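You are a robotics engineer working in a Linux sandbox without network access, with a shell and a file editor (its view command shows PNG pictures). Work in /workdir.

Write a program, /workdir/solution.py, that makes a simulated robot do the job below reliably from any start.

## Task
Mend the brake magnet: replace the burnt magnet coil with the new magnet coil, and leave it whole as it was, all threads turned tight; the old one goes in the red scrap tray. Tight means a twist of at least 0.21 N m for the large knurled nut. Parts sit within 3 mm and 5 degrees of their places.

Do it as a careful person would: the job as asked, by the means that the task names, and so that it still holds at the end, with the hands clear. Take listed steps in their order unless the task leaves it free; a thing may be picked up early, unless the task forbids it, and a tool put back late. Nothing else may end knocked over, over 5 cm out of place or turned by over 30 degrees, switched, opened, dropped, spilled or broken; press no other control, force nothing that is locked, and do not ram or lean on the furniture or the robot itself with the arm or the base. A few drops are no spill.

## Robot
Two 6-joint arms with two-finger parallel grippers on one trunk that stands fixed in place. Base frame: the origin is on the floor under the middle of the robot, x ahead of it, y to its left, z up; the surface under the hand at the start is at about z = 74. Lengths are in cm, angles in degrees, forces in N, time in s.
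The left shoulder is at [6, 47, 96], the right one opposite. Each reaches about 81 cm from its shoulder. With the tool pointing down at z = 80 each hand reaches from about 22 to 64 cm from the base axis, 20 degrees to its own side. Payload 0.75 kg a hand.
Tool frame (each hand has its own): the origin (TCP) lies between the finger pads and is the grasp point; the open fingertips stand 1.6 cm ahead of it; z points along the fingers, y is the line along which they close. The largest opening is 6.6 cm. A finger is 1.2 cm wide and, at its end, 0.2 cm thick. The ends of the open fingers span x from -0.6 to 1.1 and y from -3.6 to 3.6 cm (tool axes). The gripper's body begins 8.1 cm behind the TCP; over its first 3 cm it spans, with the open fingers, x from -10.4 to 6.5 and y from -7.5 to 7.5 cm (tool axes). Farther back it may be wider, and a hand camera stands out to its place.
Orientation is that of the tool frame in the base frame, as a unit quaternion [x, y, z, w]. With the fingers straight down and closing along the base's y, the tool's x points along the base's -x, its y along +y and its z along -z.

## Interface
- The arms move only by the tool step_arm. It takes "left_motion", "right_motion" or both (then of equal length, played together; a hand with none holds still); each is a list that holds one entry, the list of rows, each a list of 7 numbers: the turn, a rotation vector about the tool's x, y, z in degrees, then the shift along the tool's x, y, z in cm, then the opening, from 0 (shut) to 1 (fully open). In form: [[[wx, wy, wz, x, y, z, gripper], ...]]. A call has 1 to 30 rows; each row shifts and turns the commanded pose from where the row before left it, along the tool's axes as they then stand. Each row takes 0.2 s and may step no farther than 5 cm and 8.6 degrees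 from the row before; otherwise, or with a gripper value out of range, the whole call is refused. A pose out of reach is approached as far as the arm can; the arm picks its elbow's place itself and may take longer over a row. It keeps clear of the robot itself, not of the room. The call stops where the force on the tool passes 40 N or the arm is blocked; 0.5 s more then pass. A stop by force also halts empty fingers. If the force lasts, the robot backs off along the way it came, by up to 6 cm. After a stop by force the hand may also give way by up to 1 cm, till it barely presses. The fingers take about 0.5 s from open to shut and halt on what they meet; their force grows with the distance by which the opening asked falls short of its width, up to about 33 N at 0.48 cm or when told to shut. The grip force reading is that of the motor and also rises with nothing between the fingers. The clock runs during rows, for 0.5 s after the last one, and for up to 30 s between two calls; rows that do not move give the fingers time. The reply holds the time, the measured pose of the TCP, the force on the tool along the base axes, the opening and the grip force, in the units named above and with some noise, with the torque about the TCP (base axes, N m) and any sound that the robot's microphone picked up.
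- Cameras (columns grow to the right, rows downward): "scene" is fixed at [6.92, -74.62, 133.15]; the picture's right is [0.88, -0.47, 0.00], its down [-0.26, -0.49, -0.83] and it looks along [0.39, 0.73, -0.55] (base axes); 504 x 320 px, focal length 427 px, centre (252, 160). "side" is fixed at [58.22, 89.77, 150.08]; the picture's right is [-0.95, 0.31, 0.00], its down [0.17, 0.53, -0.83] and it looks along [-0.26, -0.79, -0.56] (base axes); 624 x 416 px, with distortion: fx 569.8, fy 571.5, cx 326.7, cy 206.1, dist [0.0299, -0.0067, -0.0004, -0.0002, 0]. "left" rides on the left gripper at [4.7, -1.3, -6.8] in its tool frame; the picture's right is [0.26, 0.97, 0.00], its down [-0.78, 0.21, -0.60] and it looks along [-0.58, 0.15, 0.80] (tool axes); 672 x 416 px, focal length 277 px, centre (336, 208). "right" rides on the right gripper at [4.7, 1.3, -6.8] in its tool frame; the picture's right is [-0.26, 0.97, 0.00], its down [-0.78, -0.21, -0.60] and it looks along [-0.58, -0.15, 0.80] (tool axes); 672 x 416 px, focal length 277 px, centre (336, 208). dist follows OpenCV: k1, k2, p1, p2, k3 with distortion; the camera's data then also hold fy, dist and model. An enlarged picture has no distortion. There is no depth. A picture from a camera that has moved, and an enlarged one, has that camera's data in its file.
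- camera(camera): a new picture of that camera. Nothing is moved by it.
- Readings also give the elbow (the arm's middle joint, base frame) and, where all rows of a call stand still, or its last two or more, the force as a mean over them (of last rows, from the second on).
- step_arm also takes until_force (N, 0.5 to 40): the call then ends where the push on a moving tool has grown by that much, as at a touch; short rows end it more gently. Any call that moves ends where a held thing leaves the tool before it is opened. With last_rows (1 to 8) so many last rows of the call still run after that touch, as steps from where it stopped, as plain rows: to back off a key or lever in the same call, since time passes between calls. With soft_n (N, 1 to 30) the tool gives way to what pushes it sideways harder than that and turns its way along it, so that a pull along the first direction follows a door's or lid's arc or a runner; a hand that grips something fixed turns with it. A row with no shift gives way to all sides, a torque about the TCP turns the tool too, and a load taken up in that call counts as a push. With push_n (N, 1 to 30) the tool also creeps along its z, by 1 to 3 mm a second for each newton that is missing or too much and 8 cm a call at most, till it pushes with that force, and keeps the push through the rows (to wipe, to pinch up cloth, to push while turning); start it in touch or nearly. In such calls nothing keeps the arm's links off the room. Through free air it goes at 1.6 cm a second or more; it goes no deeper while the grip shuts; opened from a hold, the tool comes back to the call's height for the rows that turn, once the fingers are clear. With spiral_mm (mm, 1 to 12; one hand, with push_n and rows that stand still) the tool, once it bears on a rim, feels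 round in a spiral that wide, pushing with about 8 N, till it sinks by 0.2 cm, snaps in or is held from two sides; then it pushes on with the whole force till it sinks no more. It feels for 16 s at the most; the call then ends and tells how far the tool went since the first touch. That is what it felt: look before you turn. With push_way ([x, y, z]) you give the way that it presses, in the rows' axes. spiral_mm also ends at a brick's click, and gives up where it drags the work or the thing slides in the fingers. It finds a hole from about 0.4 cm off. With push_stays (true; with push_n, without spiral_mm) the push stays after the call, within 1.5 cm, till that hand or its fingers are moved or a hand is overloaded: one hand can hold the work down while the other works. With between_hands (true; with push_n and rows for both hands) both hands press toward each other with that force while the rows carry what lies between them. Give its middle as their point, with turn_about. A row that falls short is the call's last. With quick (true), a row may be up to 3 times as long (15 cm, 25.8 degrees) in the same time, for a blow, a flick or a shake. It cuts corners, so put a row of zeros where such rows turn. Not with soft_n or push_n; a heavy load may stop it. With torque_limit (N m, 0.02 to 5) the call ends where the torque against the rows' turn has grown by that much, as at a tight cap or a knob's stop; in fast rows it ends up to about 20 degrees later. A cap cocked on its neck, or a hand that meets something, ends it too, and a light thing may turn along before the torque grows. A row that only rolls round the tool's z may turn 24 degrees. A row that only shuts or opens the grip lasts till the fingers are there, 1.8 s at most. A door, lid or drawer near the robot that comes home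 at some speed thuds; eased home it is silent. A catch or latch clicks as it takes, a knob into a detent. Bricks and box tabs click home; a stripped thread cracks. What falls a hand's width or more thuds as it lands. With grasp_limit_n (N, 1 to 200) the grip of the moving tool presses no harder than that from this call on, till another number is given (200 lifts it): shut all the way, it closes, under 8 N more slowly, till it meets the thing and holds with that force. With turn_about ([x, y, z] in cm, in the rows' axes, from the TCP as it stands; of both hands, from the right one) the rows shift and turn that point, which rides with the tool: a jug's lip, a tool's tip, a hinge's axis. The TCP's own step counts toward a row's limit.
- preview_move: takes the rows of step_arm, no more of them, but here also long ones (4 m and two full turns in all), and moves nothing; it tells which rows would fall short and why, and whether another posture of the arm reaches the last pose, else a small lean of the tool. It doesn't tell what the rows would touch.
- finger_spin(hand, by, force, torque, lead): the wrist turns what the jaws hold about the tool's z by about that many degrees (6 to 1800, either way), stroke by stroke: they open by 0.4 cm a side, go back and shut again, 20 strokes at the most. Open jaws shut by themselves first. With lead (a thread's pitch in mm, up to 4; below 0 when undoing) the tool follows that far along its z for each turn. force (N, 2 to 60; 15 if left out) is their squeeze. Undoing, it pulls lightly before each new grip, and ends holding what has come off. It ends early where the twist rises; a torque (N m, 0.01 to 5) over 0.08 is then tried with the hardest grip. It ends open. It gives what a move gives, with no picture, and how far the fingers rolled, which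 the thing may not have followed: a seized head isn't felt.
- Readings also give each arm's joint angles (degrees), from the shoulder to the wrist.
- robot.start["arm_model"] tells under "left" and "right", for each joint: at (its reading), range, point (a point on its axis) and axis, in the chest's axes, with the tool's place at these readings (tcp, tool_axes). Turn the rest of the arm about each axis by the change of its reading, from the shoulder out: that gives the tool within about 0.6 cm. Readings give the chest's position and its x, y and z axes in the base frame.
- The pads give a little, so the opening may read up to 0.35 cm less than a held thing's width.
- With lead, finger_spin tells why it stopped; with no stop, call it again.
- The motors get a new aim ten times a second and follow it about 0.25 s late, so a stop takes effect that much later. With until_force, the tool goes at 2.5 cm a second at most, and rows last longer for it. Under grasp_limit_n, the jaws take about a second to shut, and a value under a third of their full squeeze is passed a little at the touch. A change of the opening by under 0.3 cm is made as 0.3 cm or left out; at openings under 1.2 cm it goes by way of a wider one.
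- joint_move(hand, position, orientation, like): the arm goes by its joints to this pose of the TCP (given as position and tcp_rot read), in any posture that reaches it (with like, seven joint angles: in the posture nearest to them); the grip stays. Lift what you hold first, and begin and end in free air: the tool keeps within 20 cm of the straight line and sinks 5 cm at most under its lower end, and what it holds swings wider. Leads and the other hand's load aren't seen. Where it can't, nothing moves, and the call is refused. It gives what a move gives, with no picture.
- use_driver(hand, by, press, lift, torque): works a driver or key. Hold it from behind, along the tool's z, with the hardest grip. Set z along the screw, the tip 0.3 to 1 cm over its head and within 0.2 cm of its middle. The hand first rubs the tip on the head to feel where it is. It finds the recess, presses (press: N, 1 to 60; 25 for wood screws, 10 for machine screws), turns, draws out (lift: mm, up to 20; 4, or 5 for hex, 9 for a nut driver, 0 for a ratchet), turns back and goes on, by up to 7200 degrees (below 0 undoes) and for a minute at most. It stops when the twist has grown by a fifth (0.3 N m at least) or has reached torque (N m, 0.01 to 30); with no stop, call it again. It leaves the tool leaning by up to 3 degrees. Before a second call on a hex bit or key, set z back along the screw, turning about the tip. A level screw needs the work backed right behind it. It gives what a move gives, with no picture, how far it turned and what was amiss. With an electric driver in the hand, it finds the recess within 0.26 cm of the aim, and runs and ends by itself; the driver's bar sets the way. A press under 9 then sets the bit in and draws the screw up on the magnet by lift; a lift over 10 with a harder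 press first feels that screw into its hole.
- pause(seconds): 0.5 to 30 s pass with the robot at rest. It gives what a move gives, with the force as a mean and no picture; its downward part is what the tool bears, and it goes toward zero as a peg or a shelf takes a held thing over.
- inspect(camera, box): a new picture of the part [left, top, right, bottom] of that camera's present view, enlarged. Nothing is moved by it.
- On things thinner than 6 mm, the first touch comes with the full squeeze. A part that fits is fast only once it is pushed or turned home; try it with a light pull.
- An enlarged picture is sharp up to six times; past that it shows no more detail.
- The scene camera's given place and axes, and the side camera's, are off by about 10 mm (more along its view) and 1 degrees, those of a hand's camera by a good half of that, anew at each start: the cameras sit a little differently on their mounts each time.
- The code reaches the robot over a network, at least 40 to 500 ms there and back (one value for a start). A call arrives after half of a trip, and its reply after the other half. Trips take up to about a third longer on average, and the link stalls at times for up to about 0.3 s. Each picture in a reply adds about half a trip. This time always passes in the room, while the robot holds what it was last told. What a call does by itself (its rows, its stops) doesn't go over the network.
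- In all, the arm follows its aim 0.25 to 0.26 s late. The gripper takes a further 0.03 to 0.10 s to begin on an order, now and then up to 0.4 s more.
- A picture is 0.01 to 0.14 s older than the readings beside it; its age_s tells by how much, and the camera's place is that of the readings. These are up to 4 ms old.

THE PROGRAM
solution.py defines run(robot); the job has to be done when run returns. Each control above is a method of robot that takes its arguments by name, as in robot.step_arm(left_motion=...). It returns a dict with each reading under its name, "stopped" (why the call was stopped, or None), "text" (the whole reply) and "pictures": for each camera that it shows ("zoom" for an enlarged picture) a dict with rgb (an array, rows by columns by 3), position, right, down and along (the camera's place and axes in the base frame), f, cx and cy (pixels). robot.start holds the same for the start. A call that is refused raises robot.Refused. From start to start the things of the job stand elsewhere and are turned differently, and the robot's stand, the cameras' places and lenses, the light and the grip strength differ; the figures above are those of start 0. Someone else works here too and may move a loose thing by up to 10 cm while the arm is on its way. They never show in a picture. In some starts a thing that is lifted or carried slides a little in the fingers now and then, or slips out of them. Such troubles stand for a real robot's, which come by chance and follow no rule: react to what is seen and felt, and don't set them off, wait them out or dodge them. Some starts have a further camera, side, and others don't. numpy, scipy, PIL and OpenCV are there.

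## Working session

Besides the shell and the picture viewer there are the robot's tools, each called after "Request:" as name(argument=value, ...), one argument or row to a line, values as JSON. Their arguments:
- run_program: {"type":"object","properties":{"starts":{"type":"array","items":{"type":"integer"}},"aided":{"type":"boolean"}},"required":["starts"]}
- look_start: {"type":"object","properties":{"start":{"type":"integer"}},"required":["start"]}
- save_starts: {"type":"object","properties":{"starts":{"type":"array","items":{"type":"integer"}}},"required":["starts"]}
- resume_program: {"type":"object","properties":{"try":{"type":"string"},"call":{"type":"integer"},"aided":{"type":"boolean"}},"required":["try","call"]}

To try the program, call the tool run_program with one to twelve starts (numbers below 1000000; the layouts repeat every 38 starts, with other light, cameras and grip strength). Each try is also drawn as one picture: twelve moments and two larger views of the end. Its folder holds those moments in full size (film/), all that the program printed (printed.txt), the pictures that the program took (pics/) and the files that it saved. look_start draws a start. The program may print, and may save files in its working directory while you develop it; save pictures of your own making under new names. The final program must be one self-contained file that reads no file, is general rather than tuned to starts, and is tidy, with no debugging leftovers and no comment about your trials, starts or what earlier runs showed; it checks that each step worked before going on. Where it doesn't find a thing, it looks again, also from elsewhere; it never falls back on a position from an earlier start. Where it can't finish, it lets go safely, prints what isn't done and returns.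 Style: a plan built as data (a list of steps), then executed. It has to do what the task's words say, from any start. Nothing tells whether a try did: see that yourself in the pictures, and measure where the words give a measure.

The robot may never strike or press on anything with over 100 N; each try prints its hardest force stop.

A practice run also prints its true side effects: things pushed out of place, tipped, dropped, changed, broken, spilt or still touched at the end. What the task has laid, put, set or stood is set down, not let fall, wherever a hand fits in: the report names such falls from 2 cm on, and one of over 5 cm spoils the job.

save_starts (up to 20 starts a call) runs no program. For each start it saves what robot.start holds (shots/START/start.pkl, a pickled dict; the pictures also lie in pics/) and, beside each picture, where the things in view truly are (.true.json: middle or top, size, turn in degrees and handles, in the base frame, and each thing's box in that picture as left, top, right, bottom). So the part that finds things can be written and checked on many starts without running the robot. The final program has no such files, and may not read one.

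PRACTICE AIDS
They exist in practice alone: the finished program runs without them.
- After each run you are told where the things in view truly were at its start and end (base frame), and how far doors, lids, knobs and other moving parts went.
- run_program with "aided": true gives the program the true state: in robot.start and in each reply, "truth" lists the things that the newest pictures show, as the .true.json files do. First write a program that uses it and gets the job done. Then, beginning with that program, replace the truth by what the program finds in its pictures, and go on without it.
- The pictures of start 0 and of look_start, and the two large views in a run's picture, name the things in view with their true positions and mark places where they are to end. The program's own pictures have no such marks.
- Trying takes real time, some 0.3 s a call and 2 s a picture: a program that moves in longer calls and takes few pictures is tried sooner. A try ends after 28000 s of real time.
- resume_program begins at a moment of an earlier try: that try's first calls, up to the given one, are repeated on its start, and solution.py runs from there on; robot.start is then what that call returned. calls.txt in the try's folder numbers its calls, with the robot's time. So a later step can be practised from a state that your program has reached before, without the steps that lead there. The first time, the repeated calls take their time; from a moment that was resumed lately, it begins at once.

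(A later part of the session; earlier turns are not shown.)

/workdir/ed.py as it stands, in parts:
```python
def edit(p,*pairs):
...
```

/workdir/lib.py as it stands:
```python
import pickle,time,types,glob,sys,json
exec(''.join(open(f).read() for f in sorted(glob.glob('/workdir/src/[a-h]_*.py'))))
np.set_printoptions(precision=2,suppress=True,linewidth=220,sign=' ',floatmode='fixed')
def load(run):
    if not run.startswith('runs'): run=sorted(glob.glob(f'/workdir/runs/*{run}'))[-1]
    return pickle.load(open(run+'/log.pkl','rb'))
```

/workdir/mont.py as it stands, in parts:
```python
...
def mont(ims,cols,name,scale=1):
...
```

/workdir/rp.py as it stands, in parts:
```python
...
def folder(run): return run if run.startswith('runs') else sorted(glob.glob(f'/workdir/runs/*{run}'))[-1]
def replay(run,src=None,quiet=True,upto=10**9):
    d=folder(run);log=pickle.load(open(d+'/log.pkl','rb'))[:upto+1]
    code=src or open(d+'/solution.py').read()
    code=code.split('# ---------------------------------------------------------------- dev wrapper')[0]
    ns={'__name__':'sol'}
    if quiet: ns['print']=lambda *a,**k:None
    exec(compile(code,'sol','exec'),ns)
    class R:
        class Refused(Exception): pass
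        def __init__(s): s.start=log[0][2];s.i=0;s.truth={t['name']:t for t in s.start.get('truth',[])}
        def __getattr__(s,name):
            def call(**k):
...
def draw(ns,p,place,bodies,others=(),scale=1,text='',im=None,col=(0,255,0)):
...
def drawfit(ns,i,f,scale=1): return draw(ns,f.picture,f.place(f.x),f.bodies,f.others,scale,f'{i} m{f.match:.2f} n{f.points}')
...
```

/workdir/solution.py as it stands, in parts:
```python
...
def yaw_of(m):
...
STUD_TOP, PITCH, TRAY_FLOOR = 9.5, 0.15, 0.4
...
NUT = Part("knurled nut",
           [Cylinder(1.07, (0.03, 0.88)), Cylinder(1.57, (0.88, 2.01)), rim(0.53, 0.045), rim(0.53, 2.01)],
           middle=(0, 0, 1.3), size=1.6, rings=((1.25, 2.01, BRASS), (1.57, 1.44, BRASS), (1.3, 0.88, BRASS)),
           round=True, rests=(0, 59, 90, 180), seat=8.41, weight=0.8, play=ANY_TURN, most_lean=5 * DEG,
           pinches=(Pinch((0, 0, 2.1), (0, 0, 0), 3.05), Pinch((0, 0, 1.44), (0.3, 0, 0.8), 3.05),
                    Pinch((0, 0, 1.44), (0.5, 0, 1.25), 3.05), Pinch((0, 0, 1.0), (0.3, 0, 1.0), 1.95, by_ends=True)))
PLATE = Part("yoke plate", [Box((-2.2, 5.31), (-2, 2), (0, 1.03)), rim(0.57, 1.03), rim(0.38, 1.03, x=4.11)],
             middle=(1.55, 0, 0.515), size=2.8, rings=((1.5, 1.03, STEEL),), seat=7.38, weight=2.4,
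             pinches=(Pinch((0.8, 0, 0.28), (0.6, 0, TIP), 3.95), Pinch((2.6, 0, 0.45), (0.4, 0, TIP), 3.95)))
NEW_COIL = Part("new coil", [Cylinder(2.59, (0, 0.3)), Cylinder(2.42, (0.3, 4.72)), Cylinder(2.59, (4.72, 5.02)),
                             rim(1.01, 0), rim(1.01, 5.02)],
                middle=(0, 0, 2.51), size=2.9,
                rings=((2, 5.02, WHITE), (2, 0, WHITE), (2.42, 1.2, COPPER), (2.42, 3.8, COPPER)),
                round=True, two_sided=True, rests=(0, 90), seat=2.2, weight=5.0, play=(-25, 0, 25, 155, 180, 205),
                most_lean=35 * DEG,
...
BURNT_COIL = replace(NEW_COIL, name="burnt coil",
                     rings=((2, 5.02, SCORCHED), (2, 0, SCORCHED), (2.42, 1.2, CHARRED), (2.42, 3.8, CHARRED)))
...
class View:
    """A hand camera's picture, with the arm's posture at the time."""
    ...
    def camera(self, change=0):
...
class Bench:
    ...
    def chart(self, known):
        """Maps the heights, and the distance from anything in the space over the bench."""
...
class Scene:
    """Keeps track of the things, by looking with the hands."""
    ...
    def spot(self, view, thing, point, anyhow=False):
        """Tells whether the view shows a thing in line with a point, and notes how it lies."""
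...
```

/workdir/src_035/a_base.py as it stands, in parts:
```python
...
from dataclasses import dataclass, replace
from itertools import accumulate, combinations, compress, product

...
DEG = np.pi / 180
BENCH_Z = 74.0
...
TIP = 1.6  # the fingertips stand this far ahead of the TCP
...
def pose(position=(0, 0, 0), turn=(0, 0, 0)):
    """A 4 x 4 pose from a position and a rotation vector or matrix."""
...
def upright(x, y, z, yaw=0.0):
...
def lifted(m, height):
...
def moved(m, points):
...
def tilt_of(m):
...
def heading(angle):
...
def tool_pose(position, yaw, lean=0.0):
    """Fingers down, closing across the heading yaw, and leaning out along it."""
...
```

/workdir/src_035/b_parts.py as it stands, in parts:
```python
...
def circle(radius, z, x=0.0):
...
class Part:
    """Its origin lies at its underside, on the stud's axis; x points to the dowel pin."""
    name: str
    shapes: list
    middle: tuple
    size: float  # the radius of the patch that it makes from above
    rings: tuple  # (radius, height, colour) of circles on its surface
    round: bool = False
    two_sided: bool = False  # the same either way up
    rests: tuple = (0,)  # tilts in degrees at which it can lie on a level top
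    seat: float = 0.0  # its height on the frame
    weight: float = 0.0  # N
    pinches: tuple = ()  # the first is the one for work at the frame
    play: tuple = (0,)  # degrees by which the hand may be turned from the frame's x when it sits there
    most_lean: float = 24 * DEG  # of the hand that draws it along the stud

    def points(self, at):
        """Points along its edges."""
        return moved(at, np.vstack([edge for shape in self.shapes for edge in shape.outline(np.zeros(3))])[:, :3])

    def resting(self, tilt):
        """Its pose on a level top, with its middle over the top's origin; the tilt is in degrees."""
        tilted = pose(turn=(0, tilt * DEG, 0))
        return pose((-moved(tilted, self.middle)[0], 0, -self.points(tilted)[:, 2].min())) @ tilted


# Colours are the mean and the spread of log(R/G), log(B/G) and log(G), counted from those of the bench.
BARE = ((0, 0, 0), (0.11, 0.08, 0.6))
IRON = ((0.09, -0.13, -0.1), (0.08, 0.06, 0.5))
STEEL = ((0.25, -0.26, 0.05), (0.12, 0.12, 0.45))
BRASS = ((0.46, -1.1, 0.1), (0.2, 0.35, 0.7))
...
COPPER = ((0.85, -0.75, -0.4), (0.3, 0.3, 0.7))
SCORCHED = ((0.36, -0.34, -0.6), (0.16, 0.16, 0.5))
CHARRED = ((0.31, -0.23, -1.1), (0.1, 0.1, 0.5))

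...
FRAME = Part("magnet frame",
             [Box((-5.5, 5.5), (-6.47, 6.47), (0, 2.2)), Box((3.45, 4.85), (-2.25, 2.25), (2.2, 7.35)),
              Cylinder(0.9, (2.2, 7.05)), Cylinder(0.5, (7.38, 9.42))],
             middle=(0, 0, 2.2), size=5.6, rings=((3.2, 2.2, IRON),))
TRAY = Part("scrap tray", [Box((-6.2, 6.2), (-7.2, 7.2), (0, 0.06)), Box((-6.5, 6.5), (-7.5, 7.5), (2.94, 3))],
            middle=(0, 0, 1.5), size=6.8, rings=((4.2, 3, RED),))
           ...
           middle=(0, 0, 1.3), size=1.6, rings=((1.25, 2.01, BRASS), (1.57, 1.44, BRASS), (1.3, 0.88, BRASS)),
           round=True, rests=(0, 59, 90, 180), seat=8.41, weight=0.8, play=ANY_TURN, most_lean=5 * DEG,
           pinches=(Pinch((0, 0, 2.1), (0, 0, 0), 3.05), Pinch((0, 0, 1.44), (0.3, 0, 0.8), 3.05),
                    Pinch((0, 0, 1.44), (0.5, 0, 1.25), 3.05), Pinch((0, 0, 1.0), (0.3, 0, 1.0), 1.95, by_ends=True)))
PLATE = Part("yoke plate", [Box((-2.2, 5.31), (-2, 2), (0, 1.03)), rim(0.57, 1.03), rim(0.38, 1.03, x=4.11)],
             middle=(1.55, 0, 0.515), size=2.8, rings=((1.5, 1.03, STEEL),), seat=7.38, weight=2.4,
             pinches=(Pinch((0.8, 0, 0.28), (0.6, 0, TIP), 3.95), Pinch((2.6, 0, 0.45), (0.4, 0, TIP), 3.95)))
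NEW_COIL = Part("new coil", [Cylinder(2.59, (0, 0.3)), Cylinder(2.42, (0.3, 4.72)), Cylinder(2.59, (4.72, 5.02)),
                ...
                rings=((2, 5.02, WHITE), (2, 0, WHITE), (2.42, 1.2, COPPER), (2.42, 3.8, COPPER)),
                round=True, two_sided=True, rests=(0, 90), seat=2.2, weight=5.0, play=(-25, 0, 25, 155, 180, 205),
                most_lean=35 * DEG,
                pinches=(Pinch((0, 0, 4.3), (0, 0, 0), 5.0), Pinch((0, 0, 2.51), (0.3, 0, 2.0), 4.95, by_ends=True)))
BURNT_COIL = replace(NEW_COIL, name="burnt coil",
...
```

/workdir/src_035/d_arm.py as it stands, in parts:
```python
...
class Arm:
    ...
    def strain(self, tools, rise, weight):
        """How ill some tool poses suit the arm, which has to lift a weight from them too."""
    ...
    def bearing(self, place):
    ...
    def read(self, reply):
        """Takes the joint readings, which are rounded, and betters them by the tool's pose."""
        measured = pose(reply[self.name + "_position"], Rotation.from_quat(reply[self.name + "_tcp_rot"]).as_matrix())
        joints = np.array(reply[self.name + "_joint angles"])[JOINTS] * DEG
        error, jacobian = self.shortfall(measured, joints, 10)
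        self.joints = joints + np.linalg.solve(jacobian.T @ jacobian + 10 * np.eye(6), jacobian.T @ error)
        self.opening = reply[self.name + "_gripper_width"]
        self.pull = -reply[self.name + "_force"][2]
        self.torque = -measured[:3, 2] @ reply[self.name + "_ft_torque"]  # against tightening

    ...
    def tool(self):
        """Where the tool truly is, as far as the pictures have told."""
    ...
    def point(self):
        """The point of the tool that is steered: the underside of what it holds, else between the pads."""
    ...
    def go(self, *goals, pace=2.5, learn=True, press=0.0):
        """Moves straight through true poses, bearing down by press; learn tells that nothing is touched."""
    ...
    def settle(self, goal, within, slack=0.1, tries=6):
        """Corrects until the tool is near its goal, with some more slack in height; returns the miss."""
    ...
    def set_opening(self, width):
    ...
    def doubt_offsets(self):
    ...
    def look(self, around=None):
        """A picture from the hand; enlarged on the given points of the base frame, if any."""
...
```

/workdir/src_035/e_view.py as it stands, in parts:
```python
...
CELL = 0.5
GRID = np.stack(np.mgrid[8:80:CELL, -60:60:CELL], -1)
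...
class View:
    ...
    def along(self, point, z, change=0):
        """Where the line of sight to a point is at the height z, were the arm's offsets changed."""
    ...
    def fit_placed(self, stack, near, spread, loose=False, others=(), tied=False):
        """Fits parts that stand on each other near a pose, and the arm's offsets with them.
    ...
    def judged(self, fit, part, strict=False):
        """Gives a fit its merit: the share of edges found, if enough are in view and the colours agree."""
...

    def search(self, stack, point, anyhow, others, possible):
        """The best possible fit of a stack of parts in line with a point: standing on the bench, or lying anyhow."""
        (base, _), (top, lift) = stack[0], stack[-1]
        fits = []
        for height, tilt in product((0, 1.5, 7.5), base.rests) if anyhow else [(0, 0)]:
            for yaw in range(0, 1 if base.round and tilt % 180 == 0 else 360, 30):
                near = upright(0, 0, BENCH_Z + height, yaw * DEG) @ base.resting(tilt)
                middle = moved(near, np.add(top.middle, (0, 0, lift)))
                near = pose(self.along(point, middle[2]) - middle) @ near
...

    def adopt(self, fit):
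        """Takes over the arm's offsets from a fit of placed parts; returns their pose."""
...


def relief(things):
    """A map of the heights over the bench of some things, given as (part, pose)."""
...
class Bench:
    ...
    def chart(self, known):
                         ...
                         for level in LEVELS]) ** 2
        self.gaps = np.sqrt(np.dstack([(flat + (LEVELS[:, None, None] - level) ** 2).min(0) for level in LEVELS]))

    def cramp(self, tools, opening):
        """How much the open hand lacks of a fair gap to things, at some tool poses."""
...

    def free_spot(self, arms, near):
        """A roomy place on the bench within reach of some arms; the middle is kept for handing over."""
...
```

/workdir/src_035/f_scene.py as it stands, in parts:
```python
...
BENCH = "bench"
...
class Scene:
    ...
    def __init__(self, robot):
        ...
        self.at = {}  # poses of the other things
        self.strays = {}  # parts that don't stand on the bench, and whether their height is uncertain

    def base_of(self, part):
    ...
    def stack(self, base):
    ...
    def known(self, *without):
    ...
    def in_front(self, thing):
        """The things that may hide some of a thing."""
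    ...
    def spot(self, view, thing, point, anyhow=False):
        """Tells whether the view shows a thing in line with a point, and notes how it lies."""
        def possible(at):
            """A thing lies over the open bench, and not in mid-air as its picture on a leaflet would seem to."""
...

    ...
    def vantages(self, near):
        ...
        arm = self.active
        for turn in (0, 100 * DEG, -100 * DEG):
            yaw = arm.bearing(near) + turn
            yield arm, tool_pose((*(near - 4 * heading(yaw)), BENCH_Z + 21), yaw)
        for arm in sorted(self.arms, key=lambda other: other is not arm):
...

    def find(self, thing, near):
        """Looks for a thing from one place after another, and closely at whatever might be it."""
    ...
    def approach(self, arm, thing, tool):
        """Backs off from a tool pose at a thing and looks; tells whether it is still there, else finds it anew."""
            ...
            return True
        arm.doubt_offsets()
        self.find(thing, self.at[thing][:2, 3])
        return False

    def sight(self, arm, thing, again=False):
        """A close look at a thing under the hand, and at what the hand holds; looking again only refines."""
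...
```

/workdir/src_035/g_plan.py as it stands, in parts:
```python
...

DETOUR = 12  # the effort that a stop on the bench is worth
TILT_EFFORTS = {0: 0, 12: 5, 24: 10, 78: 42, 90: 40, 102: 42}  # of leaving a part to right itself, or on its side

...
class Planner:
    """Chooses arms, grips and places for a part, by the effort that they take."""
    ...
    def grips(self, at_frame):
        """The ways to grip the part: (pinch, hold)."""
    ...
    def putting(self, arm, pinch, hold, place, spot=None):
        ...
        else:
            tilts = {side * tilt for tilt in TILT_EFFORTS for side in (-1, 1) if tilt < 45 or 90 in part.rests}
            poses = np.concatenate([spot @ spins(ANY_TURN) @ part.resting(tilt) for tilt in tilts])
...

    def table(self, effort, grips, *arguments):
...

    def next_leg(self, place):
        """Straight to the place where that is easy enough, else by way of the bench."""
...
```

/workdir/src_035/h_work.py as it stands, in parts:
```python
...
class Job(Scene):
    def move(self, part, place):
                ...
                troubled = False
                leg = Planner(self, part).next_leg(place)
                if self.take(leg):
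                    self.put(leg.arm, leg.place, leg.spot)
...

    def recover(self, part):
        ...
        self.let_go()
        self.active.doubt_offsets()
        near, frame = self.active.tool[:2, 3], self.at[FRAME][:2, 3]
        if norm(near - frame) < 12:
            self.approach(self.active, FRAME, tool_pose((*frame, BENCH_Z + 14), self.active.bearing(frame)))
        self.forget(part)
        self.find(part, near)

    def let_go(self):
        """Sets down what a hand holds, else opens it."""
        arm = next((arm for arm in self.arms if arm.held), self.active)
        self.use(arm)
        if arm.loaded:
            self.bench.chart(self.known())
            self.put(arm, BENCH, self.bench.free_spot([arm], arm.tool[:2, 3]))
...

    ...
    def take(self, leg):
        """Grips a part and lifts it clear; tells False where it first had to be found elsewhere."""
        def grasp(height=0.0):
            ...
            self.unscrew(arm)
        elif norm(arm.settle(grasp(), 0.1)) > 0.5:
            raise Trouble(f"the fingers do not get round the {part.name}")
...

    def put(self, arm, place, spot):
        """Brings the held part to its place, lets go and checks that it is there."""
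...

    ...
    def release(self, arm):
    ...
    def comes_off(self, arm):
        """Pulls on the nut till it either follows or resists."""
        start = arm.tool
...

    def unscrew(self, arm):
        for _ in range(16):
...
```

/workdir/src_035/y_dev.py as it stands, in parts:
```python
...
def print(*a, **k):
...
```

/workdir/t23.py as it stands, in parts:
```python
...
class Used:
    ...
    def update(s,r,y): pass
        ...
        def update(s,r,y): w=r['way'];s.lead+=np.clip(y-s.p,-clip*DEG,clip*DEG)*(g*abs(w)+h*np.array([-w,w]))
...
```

```bash
cd /workdir; pkill -f t64.py; python3 - <<'E'
import glob,pickle,numpy as np,cv2
np.set_printoptions(precision=2,suppress=True,linewidth=200)
cols={'magnet frame':(0,200,255),'yoke plate':(255,255,255),'burnt coil':(255,0,255),'knurled nut':(255,255,0),'new coil':(0,255,0),'scrap tray':(255,0,0)}
im=np.zeros((700,1400,3),np.uint8);A={}
for f in sorted(glob.glob('/tmp/col_*')):
    S=pickle.load(open(f,'rb'));row={}
    for n,c in S: A.setdefault(n,[]).append(c[::max(1,len(c)//60)]);row.setdefault(n,[]).append(np.median(c,0))
    print(f[9:-4],*[f'{n[:5]} {np.median(row[n],0)} {np.std(row[n],0)[:2]}' for n in ('magnet frame','yoke plate','burnt coil') if n in row])
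for n,c in A.items():
    c=np.vstack(c);print(n,len(c),np.percentile(c,[5,25,50,75,95],axis=0).T.tolist().__repr__()[:0],*np.percentile(c,[5,25,50,75,95],axis=0).T)
    for p in c[np.random.permutation(len(c))[:2500]]:
        cv2.circle(im,(int(150+p[0]*400),int(120-p[1]*400)),1,cols[n],-1)
        cv2.circle(im,(int(850+(p[0]-p[1])*200),int(300-p[2]*180)),1,cols[n],-1)
cv2.imwrite('v/a.png',im[:,:,::-1])
E
```

```text
033_start40 magne [ 0.14 -0.14 -0.31] [0.01 0.01] yoke  [ 0.29 -0.25 -0.07] [0.01 0.02] burnt [ 0.38 -0.33 -0.81] [0.02 0.03]
033_start43 magne [ 0.14 -0.15 -0.11] [0.01 0.01] yoke  [ 0.27 -0.26  0.19] [0.01 0.01] burnt [ 0.33 -0.28 -0.92] [0.03 0.03]
034_start38 magne [ 0.13 -0.14 -0.31] [0.01 0.01] yoke  [ 0.28 -0.25 -0.01] [0.01 0.01] burnt [ 0.36 -0.31 -0.85] [0.03 0.03]
034_start39 magne [ 0.14 -0.15 -0.32] [0. 0.] yoke  [ 0.28 -0.25 -0.03] [0.01 0.01] burnt [ 0.37 -0.32 -0.84] [0.02 0.03]
034_start50 magne [ 0.11 -0.13 -0.01] [0. 0.] yoke  [ 0.26 -0.25  0.1 ] [0. 0.] burnt [ 0.33 -0.28 -0.56] [0.03 0.03]
034_start51 magne [ 0.13 -0.14 -0.17] [0.01 0.  ] yoke  [ 0.26 -0.25  0.13] [0.01 0.  ] burnt [ 0.33 -0.28 -0.76] [0.02 0.03]
034_start52 magne [ 0.12 -0.13  0.11] [0.01 0.01] yoke  [ 0.27 -0.25  0.31] [0.01 0.01] burnt [ 0.34 -0.28 -0.45] [0.02 0.03]
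034_start53 magne [ 0.13 -0.14 -0.12] [0.01 0.01] yoke  [ 0.26 -0.25  0.16] [0.01 0.01] burnt [ 0.33 -0.28 -0.7 ] [0.03 0.03]
036_start58 magne [ 0.13 -0.14 -0.1 ] [0.01 0.  ] yoke  [ 0.28 -0.25  0.15] [0.01 0.01] burnt [ 0.36 -0.31 -0.68] [0.03 0.04]
036_start59 magne [ 0.14 -0.14 -0.27] [0.01 0.  ] yoke  [ 0.28 -0.26  0.03] [0.01 0.01] burnt [ 0.36 -0.31 -0.87] [0.02 0.03]
036_start60 magne [ 0.11 -0.13 -0.09] [0.01 0.  ] yoke  [ 0.25 -0.25  0.1 ] [0. 0.] burnt [ 0.31 -0.26 -0.69] [0.03 0.03]
036_start61 magne [ 0.14 -0.15 -0.24] [0.01 0.01] yoke  [ 0.27 -0.26  0.17] [0.01 0.01] burnt [ 0.34 -0.29 -0.96] [0.03 0.03]
036_start73 magne [ 0.14 -0.14 -0.25] [0.01 0.01] yoke  [ 0.28 -0.25  0.05] [0.   0.01] burnt [ 0.37 -0.3  -0.92] [0.03 0.04]
036_start75 magne [ 0.14 -0.15 -0.17] [0.01 0.01] yoke  [ 0.27 -0.25  0.12] [0.01 0.01] burnt [ 0.35 -0.3  -0.8 ] [0.02 0.02]
magnet frame 14609  [0.1  0.12 0.13 0.15 0.25] [-0.24 -0.15 -0.14 -0.13 -0.11] [-0.68 -0.33 -0.17 -0.04  0.2 ]
burnt coil 7767  [0.25 0.3  0.35 0.37 0.4 ] [-0.35 -0.32 -0.29 -0.25 -0.2 ] [-1.5  -1.04 -0.77 -0.55 -0.27]
yoke plate 10330  [0.23 0.26 0.27 0.28 0.3 ] [-0.28 -0.26 -0.25 -0.24 -0.19] [-0.42 -0.04  0.1   0.21  0.43]
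knurled nut 4555  [0.24 0.46 0.49 0.5  0.52] [-1.21 -1.15 -1.12 -1.02 -0.44] [-1.09 -0.27 -0.07  0.07  0.26]
scrap tray 887  [0.89 1.02 1.08 1.17 1.42] [-0.35 -0.29 -0.28 -0.26 -0.24] [-1.43 -0.9  -0.61 -0.46 -0.32]
new coil 10781  [0.23 0.25 0.26 0.32 0.87] [-0.77 -0.31 -0.29 -0.28 -0.25] [-0.98 -0.07  0.39  0.62  0.82]
```

View /workdir/v/a.png

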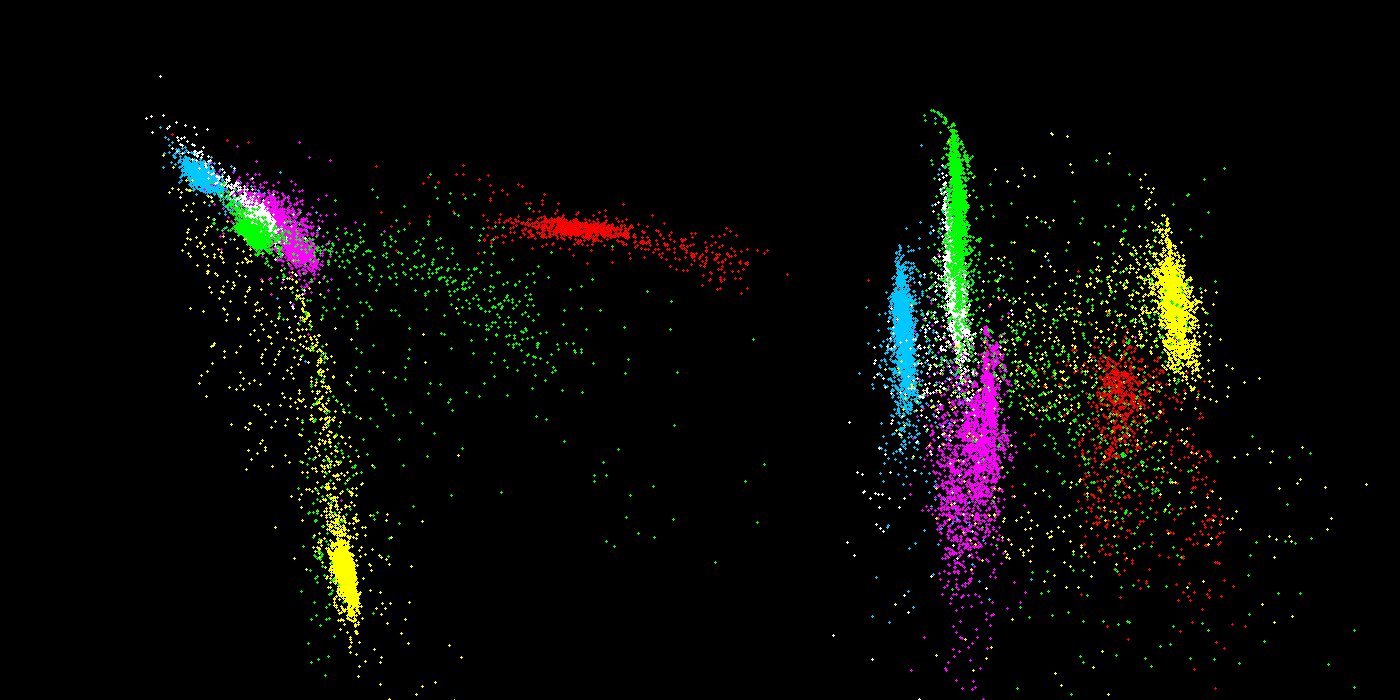

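```bash
cd /workdir; cat > t65.py <<'E'
import sys,numpy as np,cv2
from rp import *
np.set_printoptions(precision=2,suppress=True,linewidth=200)
from lib import *
import glob,pickle
for n,col in (('yoke plate',((0.27,-0.25,0.05),(0.06,0.05,0.45))),('burnt coil',((0.36,-0.32,-0.6),(0.08,0.08,0.45))),('burnt coil',((0.31,-0.24,-1.1),(0.08,0.08,0.5)))):
  for m in ('yoke plate','burnt coil','magnet frame','new coil'):
    v=[np.percentile(np.exp(-(((c-col[0])/col[1])**2).sum(1)/2),[50,70]) for f in glob.glob('/tmp/col_*') for k,c in pickle.load(open(f,'rb')) if k==m]
    print(n,col[0],'on',m,len(v),*np.percentile(v,[0,5,50,95,100],axis=0).T)
ns=replay('036_start62',upto=200)
ims=[]
for i,a,v in ns['LOOKS']:
    if i in (185,): off=a.offsets.copy();cov=a.offsets_covariance
import copy
D=ns['DEG'];NUT_=ns['NUT']
for i,a,v in ns['LOOKS']:
    if i in (186,188,190,195,197,199):
        a=copy.copy(a);a.offsets=off;a.offsets_covariance=np.diag(np.full(6,.2*D)**2);v.arm=a
        best=None
        for yaw in (-130,-120,-110):
            near=ns['upright'](36.1,41.9,74,yaw*D)@NUT_.resting(90)
            f=v.fit_placed([(NUT_,0.)],near,(0.6,10*D),True)
            if not best or f.match>best.match: best=f
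        f=best;print(i,'%.2f'%f.match,f.points,ns['moved'](f.pose,NUT_.middle),'yaw %.1f tilt %.1f'%(ns['yaw_of'](f.pose)/D,ns['tilt_of'](f.pose)/D),f.x[9:]/D)
        ims.append(drawfit(ns,i,f))
mont(ims,3,'v/a.png',.8)
E
python3 t65.py
```

```text
yoke plate (0.27, -0.25, 0.05) on yoke plate 155 [ 0.50  0.68  0.89  0.96  0.97] [ 0.60  0.78  0.93  0.97  0.98]
yoke plate (0.27, -0.25, 0.05) on burnt coil 122 [ 0.00  0.00  0.03  0.18  0.81] [ 0.00  0.01  0.04  0.26  0.90]
yoke plate (0.27, -0.25, 0.05) on magnet frame 233 [ 0.00  0.00  0.01  0.01  0.03] [ 0.00  0.00  0.01  0.03  0.05]
yoke plate (0.27, -0.25, 0.05) on new coil 154 [ 0.00  0.00  0.30  0.62  0.72] [ 0.03  0.16  0.39  0.68  0.77]
burnt coil (0.36, -0.32, -0.6) on yoke plate 155 [ 0.01  0.03  0.10  0.26  0.34] [ 0.02  0.04  0.13  0.34  0.49]
burnt coil (0.36, -0.32, -0.6) on burnt coil 122 [ 0.09  0.24  0.64  0.94  0.97] [ 0.19  0.36  0.77  0.97  0.98]
burnt coil (0.36, -0.32, -0.6) on magnet frame 233 [ 0.00  0.00  0.00  0.00  0.01] [ 0.00  0.00  0.00  0.01  0.02]
burnt coil (0.36, -0.32, -0.6) on new coil 154 [ 0.00  0.00  0.01  0.08  0.37] [ 0.00  0.00  0.02  0.15  0.42]
burnt coil (0.31, -0.24, -1.1) on yoke plate 155 [ 0.00  0.01  0.04  0.12  0.19] [ 0.01  0.02  0.06  0.16  0.26]
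burnt coil (0.31, -0.24, -1.1) on burnt coil 122 [ 0.04  0.09  0.39  0.74  0.82] [ 0.07  0.12  0.51  0.84  0.91]
burnt coil (0.31, -0.24, -1.1) on magnet frame 233 [ 0.00  0.00  0.01  0.02  0.04] [ 0.00  0.00  0.01  0.04  0.07]
burnt coil (0.31, -0.24, -1.1) on new coil 154 [ 0.00  0.00  0.00  0.02  0.08] [ 0.00  0.00  0.00  0.04  0.11]
186 0.79 112 [ 36.19  41.72  75.21] yaw 56.5 tilt 94.0 [ 3.07 -2.57 12.77]
188 0.80 111 [ 35.96  41.62  75.23] yaw 65.7 tilt 95.8 [ 5.44 -1.98 -8.65]
190 0.67 117 [ 35.89  41.60  75.53] yaw -120.2 tilt 89.9 [-0.05  0.03  1.98]
195 0.73 113 [ 36.29  41.89  75.11] yaw 61.9 tilt 97.9 [ 6.87 -3.96  3.62]
197 0.83 114 [ 35.92  41.70  74.89] yaw 65.6 tilt 98.6 [ 8.14 -2.96 -8.76]
199 0.63 100 [ 35.85  41.59  75.49] yaw -124.2 tilt 89.4 [-0.49  0.41 11.67]
```

View /workdir/v/a.png

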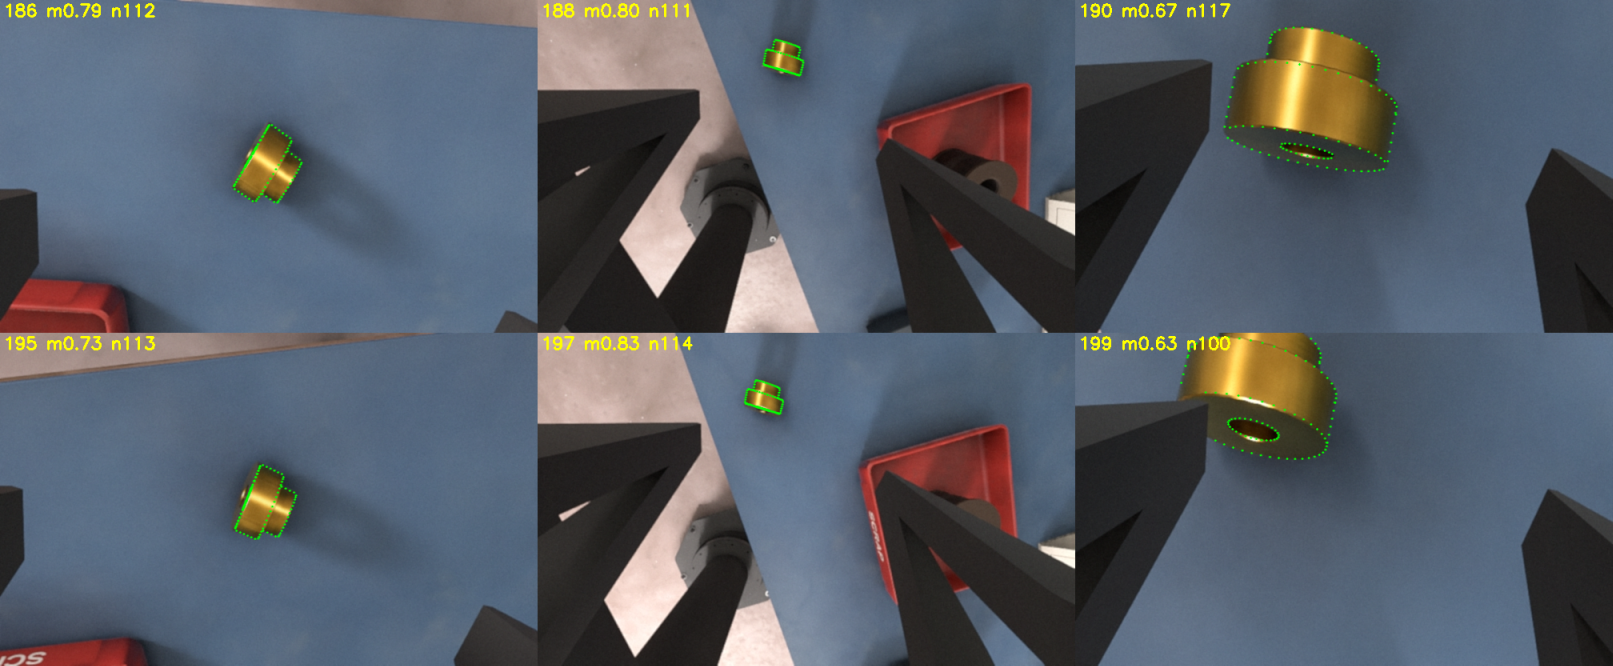

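```bash
cd /workdir; grep -h "=====" runs/03[1346]*/printed.txt | sed -E 's/.*===== ([a-z ]+) > ([a-z]+).* efforts ([0-9.]+) ([0-9.]+).*/\3 \4 \1 \2/' | sort -n -r | awk '$1>14' | head -60 | tr '\n' ';'
```

```text
128.7 4.0 knurled nut bench;99.2 2.0 yoke plate bench;96.1 3.0 yoke plate bench;93.2 5.4 yoke plate bench;92.7 4.5 yoke plate bench;90.4 5.0 yoke plate bench;73.6 2.4 yoke plate bench;72.2 2.0 yoke plate bench;55.8 2.0 yoke plate bench;52.4 4.9 new coil magnet;51.0 1.4 yoke plate bench;35.0 2.0 yoke plate bench;30.5 50.7 knurled nut bench;27.4 1.7 yoke plate bench;26.0 3.6 burnt coil bench;22.7 15.7 knurled nut bench;18.6 6.7 knurled nut bench;17.3 12.4 knurled nut bench;16.5 15.7 knurled nut bench;16.3 10.0 new coil bench;14.3 6.5 yoke plate bench;
```

```bash
cd /workdir; cat > /tmp/e1.py <<'E'
from ed import edit
edit('b_parts.py',
("    rests: tuple = (0,)  # tilts in degrees at which it can lie on a level top\n",
 "    rests: tuple = ((0, 0),)  # (tilt, roll) in degrees at which it can lie on a level top\n"
 "    leans: tuple = ()  # the same for some ways to lean on something\n"),
(("    def resting(self, tilt):","\n\n\n# Colours"),
'''    def resting(self, tilt, roll=0):
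        """Its pose on a level top, with its middle over the top's origin; the angles are in degrees."""
        tilted = pose(turn=(roll * DEG, tilt * DEG, 0))
        return pose((*-moved(tilted, self.middle)[:2], -self.points(tilted)[:, 2].min())) @ tilted'''),
("STEEL = ((0.25, -0.26, 0.05), (0.12, 0.12, 0.45))","STEEL = ((0.27, -0.25, 0.05), (0.06, 0.055, 0.5))"),
("SCORCHED = ((0.36, -0.34, -0.6), (0.16, 0.16, 0.5))","SCORCHED = ((0.37, -0.32, -0.6), (0.09, 0.09, 0.5))"),
("CHARRED = ((0.31, -0.23, -1.1), (0.1, 0.1, 0.5))","CHARRED = ((0.31, -0.24, -1.1), (0.085, 0.085, 0.5))"),
("           round=True, rests=(0, 59, 90, 180), seat=8.41, weight=0.8, play=ANY_TURN, most_lean=5 * DEG,\n",
 "           round=True, rests=((0, 0), (59, 0), (90, 0), (180, 0)), leans=((30, 0), (120, 0), (150, 0)),\n"
 "           seat=8.41, weight=0.8, play=ANY_TURN, most_lean=5 * DEG,\n"),
("rings=((1.5, 1.03, STEEL),), seat=7.38, weight=2.4,\n",
 "rings=((1.5, 1.03, STEEL),), seat=7.38, weight=2.4,\n"
 "             rests=((0, 0), (0, 90), (0, -90)), leans=tuple(product((-24, 0, 24), (-48, -24, 0, 24, 48))),\n"),
("                round=True, two_sided=True, rests=(0, 90), seat=2.2, weight=5.0, play=(-25, 0, 25, 155, 180, 205),\n                most_lean=35 * DEG,\n",
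 "                round=True, two_sided=True, rests=((0, 0), (90, 0)), leans=((30, 0), (60, 0)),\n"
 "                seat=2.2, weight=5.0, play=(-25, 0, 25, 155, 180, 205), most_lean=35 * DEG,\n"),
)
edit('e_view.py',
(("    def search(self, stack","    def adopt("),
'''    def search(self, stack, point, lies, others, possible):
        """The best possible fit of a stack of parts in line with a point, lying at some (height, tilt, roll)."""
        def fitted(near, loose):
            fit = self.fit_placed(stack, near, (0.6 + 0.2 * top.size, 10 * DEG), loose, others, tied=True)
            return [self.judged(fit, base, strict=True)] * possible(fit.pose, loose)

        def ranked(fits):
            return sorted(fits, key=lambda fit: (0.5 + 0.06 * fit.loose - fit.merit) * fit.points)

        (base, _), (top, lift) = stack[0], stack[-1]
        fits = []
        for height, tilt, roll in lies:
            for yaw in range(0, 1 if base.round and tilt % 180 == 0 else 360, 30):
                near = upright(0, 0, BENCH_Z + height, yaw * DEG) @ base.resting(tilt, roll)
                middle = moved(near, np.add(top.middle, (0, 0, lift)))
                near = pose(self.along(point, middle[2]) - middle) @ near
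                if possible(near, height > 0):
                    fits += fitted(near, height > 0)
        fits += [again for fit in ranked(fits)[:6] if fit.loose for again in fitted(fit.pose, True)]
        return ranked(fits)[0] if fits else None

'''),
("        self.gaps = np.sqrt(np.dstack(", "        self.gaps = np.sqrt(np.dstack("),
("    def free_spot(self, arms, near):",
'''    def way_out(self, point):
        """The heading that leads from a point to the most room at its height."""
        room = ndimage.distance_transform_edt((BENCH_Z + self.heights < point[2]) & (self.inset > 3), CELL)
        ways = heading(np.array(ANY_TURN) * DEG)
        cells = ((point[:2] - GRID[0, 0])[:, None, None] + ways[..., None] * np.arange(1, 8)) / CELL
        return ways[:, np.sqrt(ndimage.map_coordinates(room, cells, order=1)).sum(1).argmax()]

    def free_spot(self, arms, near):'''),
)
edit('f_scene.py',
(("        def possible(at):","        twins = "),
'''        def possible(at, propped):
            """A thing lies over the open bench, and not in mid-air as its picture on a leaflet would seem to."""
            distance = norm(GRID - moved(at, thing.middle)[:2], axis=-1)
            support = heights[distance < thing.size + 1.2].max(initial=0)
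            in_the_open = not self.bench or self.bench.open[distance < 1.2].any()
            lowest = thing.points(at)[:, 2].min() - BENCH_Z
            return bool(in_the_open and -0.8 < lowest < support + 1.2 and (support > 0 or not propped))

        heights, lies = relief(self.known(thing)), [(0, 0, 0)]
        if anyhow:
            lies = [(height, *rest) for height in (0, 2, 7.5) for rest in thing.rests]
            lies += [(height, *lean) for height in (0.3, 6.5) for lean in thing.leans]
        fit = view.search(self.stack(thing), point, lies, self.in_front(thing), possible)
'''),
("        for turn in (0, 100 * DEG, -100 * DEG):\n            yaw = arm.bearing(near) + turn\n",
 "        for turn in islice(self.sides, 3):\n            yaw = arm.bearing(near) + turn * DEG\n"),
("        self.strays = {}  # parts that don't stand on the bench, and whether their height is uncertain\n",
 "        self.strays = {}  # parts that don't stand on the bench, and whether their height is uncertain\n"
 "        self.sides = cycle((0, 100, -100))  # each search begins from another side than the last one ended\n"),
("        arm.doubt_offsets()\n        self.find(thing, self.at[thing][:2, 3])",
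 "        if thing in (FRAME, TRAY):\n            arm.doubt_offsets()\n        self.find(thing, self.at[thing][:2, 3])"),
)
edit('a_base.py',("from itertools import accumulate, combinations, compress, product","from itertools import accumulate, combinations, compress, cycle, islice, product"))
edit('g_plan.py',
("DETOUR = 12  # the effort that a stop on the bench is worth\n","DETOUR, WIPE = 12, 60  # the efforts that a stop on the bench is worth, and wiping a part out of a corner\n"),
("if tilt < 45 or 90 in part.rests}","if tilt < 45 or part.round}"),
("    def next_leg(self, place):",
'''    def cornered(self):
        """Whether the part lies so that no grip gets at it."""
        misses = sum(len(arm.missed) for arm in self.scene.arms)
        return self.source is BENCH and (misses > 2 or self.table(self.taking, self.grips(False)).min() > WIPE)

    def wipe(self):
        """An arm, and the tool poses in the part's frame between which its shut fingertips draw the part out."""
        at, bench = self.scene.at[self.part], self.scene.bench
        points = self.part.points(at)
        low, high = points[:, 2].min(), points[:, 2].max()
        way = bench.way_out(np.r_[moved(at, self.part.middle)[:2], low + 0.7])
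        start = points[points[:, 2] > high - 0.3].mean(0) - np.r_[0.7 * np.sin(tilt_of(at)) * way, 0]
        stroke = pose((*7 * way, min(0, low + 2 * self.part.middle[2] - high)))
        tools = np.array([tool_pose(start, yaw * DEG, lean * DEG) @ pose((-0.37, 0, -TIP))
                          for yaw in ANY_TURN for lean in (-24, -12, 0, 12, 24)])
        efforts = np.array([sum(arm.strain(ends, 3, 0) + bench.cramp(ends, 0) for ends in (tools, stroke @ tools))
                            for arm in self.scene.arms])
        row, column = np.unravel_index(efforts.argmin(), efforts.shape)
        return self.scene.arms[row], inv(at) @ tools[column], inv(at) @ stroke @ tools[column]

    def next_leg(self, place):'''),
)
edit('h_work.py',
(("                leg = Planner(self, part).next_leg(place)","                if self.take(leg):"),
'''                planner = Planner(self, part)
                if planner.cornered():
                    self.wipe_out(part, *planner.wipe())
                    continue
                leg = planner.next_leg(place)
'''),
("        self.active.doubt_offsets()\n        near, frame","        near, frame"),
("        if norm(near - frame) < 12:\n","        if norm(near - frame) < 12:\n            self.active.doubt_offsets()\n"),
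('''        """Sets down what a hand holds, else opens it."""''','''        """Sets down what a hand holds; where that is gone, or fast on the stud, the hand only opens."""'''),
("        if arm.loaded:\n            self.bench.chart",
 "        on_stud = arm.loaded and norm((inv(self.at[FRAME]) @ arm.tool @ arm.hold)[:2, 3]) < 1\n"
 "        if arm.loaded and (not on_stud or self.comes_off(arm)):\n            self.bench.chart"),
("        elif norm(arm.settle(grasp(), 0.1)) > 0.5:","        elif norm(arm.settle(grasp(), 0.1)) > (1 if part in self.strays else 0.5):"),
("    def put(self, arm, place, spot):",
'''    def wipe_out(self, part, arm, start, end):
        """Draws a part along between two tool poses in its frame, pressing on it, and finds it anew."""
        if self.approach(arm, part, self.at[part] @ start):
            arm.go(lifted(self.at[part] @ start, 3))
            self.sight(arm, part)
            arm.set_opening(0)
            start, end = self.at[part] @ start, self.at[part] @ end
            arm.settle(lifted(start, 0.8), 0.15, tries=3)
            for each in self.arms:
                each.missed.clear()
            arm.go(lifted(start, -1.2), lifted(end, -1.2), pace=0.7, learn=False)
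            self.release(arm)
            self.find(part, end[:2, 3])

    def put(self, arm, place, spot):'''),
(('''        """Pulls on the nut till it either follows or resists."""''',"    def unscrew("),
'''        """Pulls on what the hand holds till it either follows or resists."""
        start = arm.tool
        with suppress(Trouble):
            for pull in (0.7, 1.3, 1.9, 2.5):
                arm.go(lifted(start, pull), learn=False)
                if arm.pull > 13:
                    break
                if arm.tool[2, 3] - start[2, 3] > 0.6:
                    return True
        return False

'''),
)
E
python3 /tmp/e1.py 2>&1 || PYTHONPATH=. python3 /tmp/e1.py; ./build.sh dev; cat t53.py
```

```text
import glob,pickle,re,numpy as np
for d in sorted(glob.glob('runs/02[3-9]_*')+glob.glob('runs/03*_*')):
    try: log=pickle.load(open(d+'/log.pkl','rb'))
    except Exception: continue
    out=[]
    for l in open(d+'/printed.txt'):
        m=re.match(r'(\d+)@\d+ comes_off (\w+)',l)
        if not m: continue
        i=int(m[1]);h='left' if 'left_motion' in log[i][1] else 'right'
        j=i
        while abs(np.array(log[j][1][h+'_motion'][0])[:,2].sum())<100: j-=1
        z0=log[j][2][h+'_position'][2]
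        out.append(m[2][0]+' '+' '.join(f"{log[k][2][h+'_position'][2]-z0:.2f}/{-log[k][2][h+'_force'][2]:.0f}" for k in range(j+1,i+1)))
    print(d[5:],' | '.join(out))
```

```bash
cd /workdir; sed -e "s/{-log\[k\]\[2\]\[h+'_force'\]\[2\]:.0f}/{-log[k][2][h+'_force'][2]:.0f}\/{np.linalg.norm(log[k][2][h+'_force']):.0f}/" -e "s/glob.glob('runs\/02\[3-9\]_\*')+//" t53.py > t66.py; python3 t66.py | cut -c1-230
```

```text
030_start24 F 0.15/17/17
031_start44 F 0.15/18/19 | T 0.41/5/6 0.96/6/6 | F 0.05/22/22
031_start47 F 0.02/14/20 | T 0.63/4/9 | T 0.29/16/22 0.43/22/26 0.54/23/24 0.68/25/27 | F 0.10/18/21 | T 0.54/5/6 0.95/6/7 | T 0.26/19/23 0.31/20/20 0.56/22/23 1.05/21/22 | F 0.02/19/19
031_start55 F 0.01/9/9 0.03/7/25 0.04/17/18 | T 0.71/4/11 | F 0.01/9/25 0.05/20/20
031_start56 F 0.02/12/13 0.22/17/17 | T 0.23/6/6 0.56/6/6 1.18/6/7 | F 0.03/19/20
031_start63 F 0.02/11/13 0.04/16/16 | T 0.39/6/7 1.13/4/5 | F 0.09/18/18
031_start72 F 0.11/15/15 | T 0.26/4/8 0.68/6/6 | F 0.05/19/19
032_start55 
033_start40 F 0.06/16/16 | T 0.44/6/6 0.61/4/12 | F 0.11/17/17
033_start41 F 0.13/16/17 | T 0.31/7/7 0.82/6/7 | F 0.05/20/20
033_start42 F 0.18/18/21 | T 0.25/5/5 0.74/5/5 | F 0.09/17/20
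033_start43 F 0.20/10/10 0.34/20/26 | T 0.39/5/5 0.79/5/5 | F 0.00/14/17
033_start45 F 0.01/15/15 | T 0.36/5/8 0.68/6/6 | F 0.22/22/27
033_start46 F 0.01/9/13 0.33/18/23 | T 0.19/5/6 0.72/6/6 | F 0.13/18/23
033_start48 F 0.12/20/20 | T 0.33/7/7 0.73/6/6 | F 0.02/17/19
033_start85 F 0.02/11/21 0.04/16/19 | T 0.78/2/12 | F 0.03/16/16
034_start38 F 0.03/16/17 | T 0.53/4/4 0.62/4/8 1.31/5/6 | F 0.03/19/19
034_start39 F 0.15/18/21 | T 0.60/4/7 | F 0.12/19/21
034_start50 F 0.02/19/19 | T 0.49/5/5 1.09/6/6 | F 0.07/20/22
034_start51 F 0.00/16/16 | T 0.25/6/6 0.58/6/6 1.14/6/6 | F 0.17/19/19
034_start52 F 0.03/19/19 | T 0.19/6/6 0.79/6/6 | F -0.01/20/22
034_start53 F 0.07/17/18 | T 0.28/4/6 0.57/7/7 1.13/6/7 | F 0.02/14/15
034_start54 F 0.04/20/20 | F 0.01/18/18 | T 0.21/6/6 0.81/6/6 | F 0.13/18/19
034_start57 F 0.08/17/18 | T 0.34/4/4 0.72/6/6
035_start57 
036_start57 F 0.05/19/19 | T 0.33/6/6 0.84/5/5
036_start58 F 0.03/17/17 | T 0.54/6/6 1.07/6/6 | F 0.02/16/18
036_start59 F 0.12/15/22 | T 0.73/3/8 | F 0.02/14/15
036_start60 F 0.08/17/17 | T 0.22/5/5 0.68/6/6 | F 0.04/18/18
036_start61 F 0.07/14/16 | T 0.21/4/4 0.30/6/6 0.99/6/6 | F 0.03/18/18
036_start62 F 0.03/12/17 0.18/17/22 | T 0.41/4/9 0.86/4/7
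036_start73 T 0.01/4/10 0.71/4/9
036_start75 F 0.13/18/25 | T 0.57/3/18 1.54/4/6 | F 0.08/15/15
```

```bash
cd /workdir; python3 - <<'E'
from ed import edit
edit('d_arm.py',('''        self.pull = -reply[self.name + "_force"][2]\n''','''        force = reply[self.name + "_force"]\n        self.pull = max(-force[2], norm(force) / 2)  # a stretched arm reads much of a pull as a level force\n'''))
edit('h_work.py',(("        on_stud = arm.loaded","            self.bench.chart(self.known())"),
'''        if arm.loaded and (not self.on_stud(arm) or self.comes_off(arm)):
'''),
("    def let_go(self):",'''    def on_stud(self, arm):
        offset = (inv(self.at[FRAME]) @ arm.tool @ arm.hold)[:3, 3]
        return norm(offset[:2]) < 1 and offset[2] < STUD_TOP + 0.3

    def let_go(self):'''))
E
cat > spots.py <<'E'
"""spots.py RUN [upto]: records the state at each anyhow spot call of a run -> /tmp/spots_RUN.pkl (search is skipped where the log tells its result was False)"""
import sys,pickle,re
from rp import *
run=sys.argv[1];d=folder(run);code=open(d+'/solution.py').read().split('# ---------------------------------------------------------------- dev wrapper')[0]
fails={int(m[1]) for m in re.finditer(r'^(\d+)@\d+ spot [a-z ]+ False',open(d+'/printed.txt').read(),re.M)}
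code+=f'''
FAILS={fails};SPOTS=[]
_s=Scene.spot
def _s2(self,view,thing,point,anyhow=False):
    if not anyhow: return _s(self,view,thing,point,anyhow)
    a=view.arm
    SPOTS.append(dict(i=ROBOT.i,arm=a.name,state={{k:getattr(a,k) for k in ('joints','offsets','offsets_covariance','mount','opening','bench_colour')}},thing=thing.name,point=point,
        at={{p.name:m for p,m in self.at.items()}},seated={{p.name:m for p,m in self.seated.items()}},open=self.bench.open if self.bench else None,truth=dict(ROBOT.truth),pic=LOG[ROBOT.i][2]['pictures']))
    return False if ROBOT.i in FAILS else _s(self,view,thing,point,anyhow)
Scene.spot=_s2
'''
ns=replay(run,code,upto=int(sys.argv[2]) if len(sys.argv)>2 else 10**9)
pickle.dump((ns['LOG'][0][2],ns['SPOTS']),open(f'/tmp/spots_{run}.pkl','wb'));print(len(ns['SPOTS']))
E
cat > sp.py <<'E'
"""sp.py RUN [i ...]: runs the present spot on recorded states; overlays -> v/a.png"""
from lib import *
from rp import draw,mont
NAMES={'magnet frame': 'brake magnet frame', 'scrap tray': 'red scrap tray', 'knurled nut': 'large knurled nut', 'yoke plate': 'yoke plate', 'new coil': 'new magnet coil', 'burnt coil': 'burnt magnet coil'}
P={p.name:p for p in (FRAME,TRAY,NUT,PLATE,NEW_COIL,BURNT_COIL)}
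def scene_of(run):
    start,spots=pickle.load(open(f'/tmp/spots_{run}.pkl','rb'))
    Arm.find_mount=lambda s,p:np.eye(4)
    return Job(types.SimpleNamespace(start=start)),spots
def restore(j,s):
    a=next(a for a in j.arms if a.name==s['arm']);vars(a).update(s['state']);j.active=a
    j.at={P[k]:v for k,v in s['at'].items()};j.seated={P[k]:v for k,v in s['seated'].items()};j.strays={}
    j.bench=types.SimpleNamespace(open=s['open'])
    a.robot=types.SimpleNamespace(camera=lambda **k:{'pictures':{a.name:list(s['pic'].values())[0]}})
    return a.look(),P[s['thing']]
if __name__=='__main__':
    j,spots=scene_of(sys.argv[1]);want=list(map(int,sys.argv[2:]));ims=[];last=[None]
    _se=View.search
    def se(v,*a): last[0]=_se(v,*a);return last[0]
    View.search=se
    for s in spots:
        if want and s['i'] not in want: continue
        v,th=restore(j,s);t0=time.time();r=j.spot(v,th,s['point'],True);f=last[0];t=s['truth'].get(NAMES[th.name],{})
        txt=f"{s['i']} {r} "+(f'{f.match:.2f}/{f.merit:.2f}/{f.points} t{tilt_of(f.pose)/DEG:.0f}' if f else '')
        print(txt,moved(f.pose,th.middle) if f else '',f'y{yaw_of(f.pose)/DEG:.0f} loose {f.loose}' if f else '','T',t.get('centre'),t.get('yaw'),t.get('tilt'),'%.1fs'%(time.time()-t0),flush=True)
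        if r or want: ims.append(draw(globals(),v.picture,inv(v.camera())@f.pose,f.bodies,f.others,1,txt) if f else v.picture.rgb)
    if ims: mont(ims[:20],4 if len(ims)>9 else 3,'v/a.png',.6 if len(ims)>9 else .8)
E
python3 spots.py 036_start57 200 & python3 spots.py 036_start62 240; wait; timeout 500 python3 sp.py 036_start57 74 75 76 77 80 83 86 87 88 98 100 101 104 106 110 116 117 140 165 193
```

```text
68
9
74 True 0.93/0.93/244 t45 [ 42.09  16.73  75.94] y-32 loose True T [41.1, 16.7, 75.8] 57.0 134 41.7s
75 False 0.00/0.00/0 t0 [ 40.35   5.70  74.52] y30 loose False T [41.1, 16.7, 75.8] 57.0 134 44.9s
76 False 0.65/0.28/54 t90 [ 32.92   7.52  76.00] y-33 loose False T [41.1, 16.7, 75.8] 57.0 134 73.7s
77 False 0.35/0.35/244 t0 [ 62.59 -16.00  74.52] y-38 loose False T [41.1, 16.7, 75.8] 57.0 134 8.1s
80 True 0.92/0.92/221 t46 [ 41.85  16.93  75.92] y-33 loose True T [41.1, 16.7, 75.8] 57.0 134 91.8s
83 False 0.44/0.44/190 t90 [ 66.68  40.62  76.00] y-144 loose False T [41.1, 16.7, 75.8] 57.0 134 10.3s
Still running in the background as job /tmp/bash_jobs.1000/16b6330eb78b (pid 8912).
```

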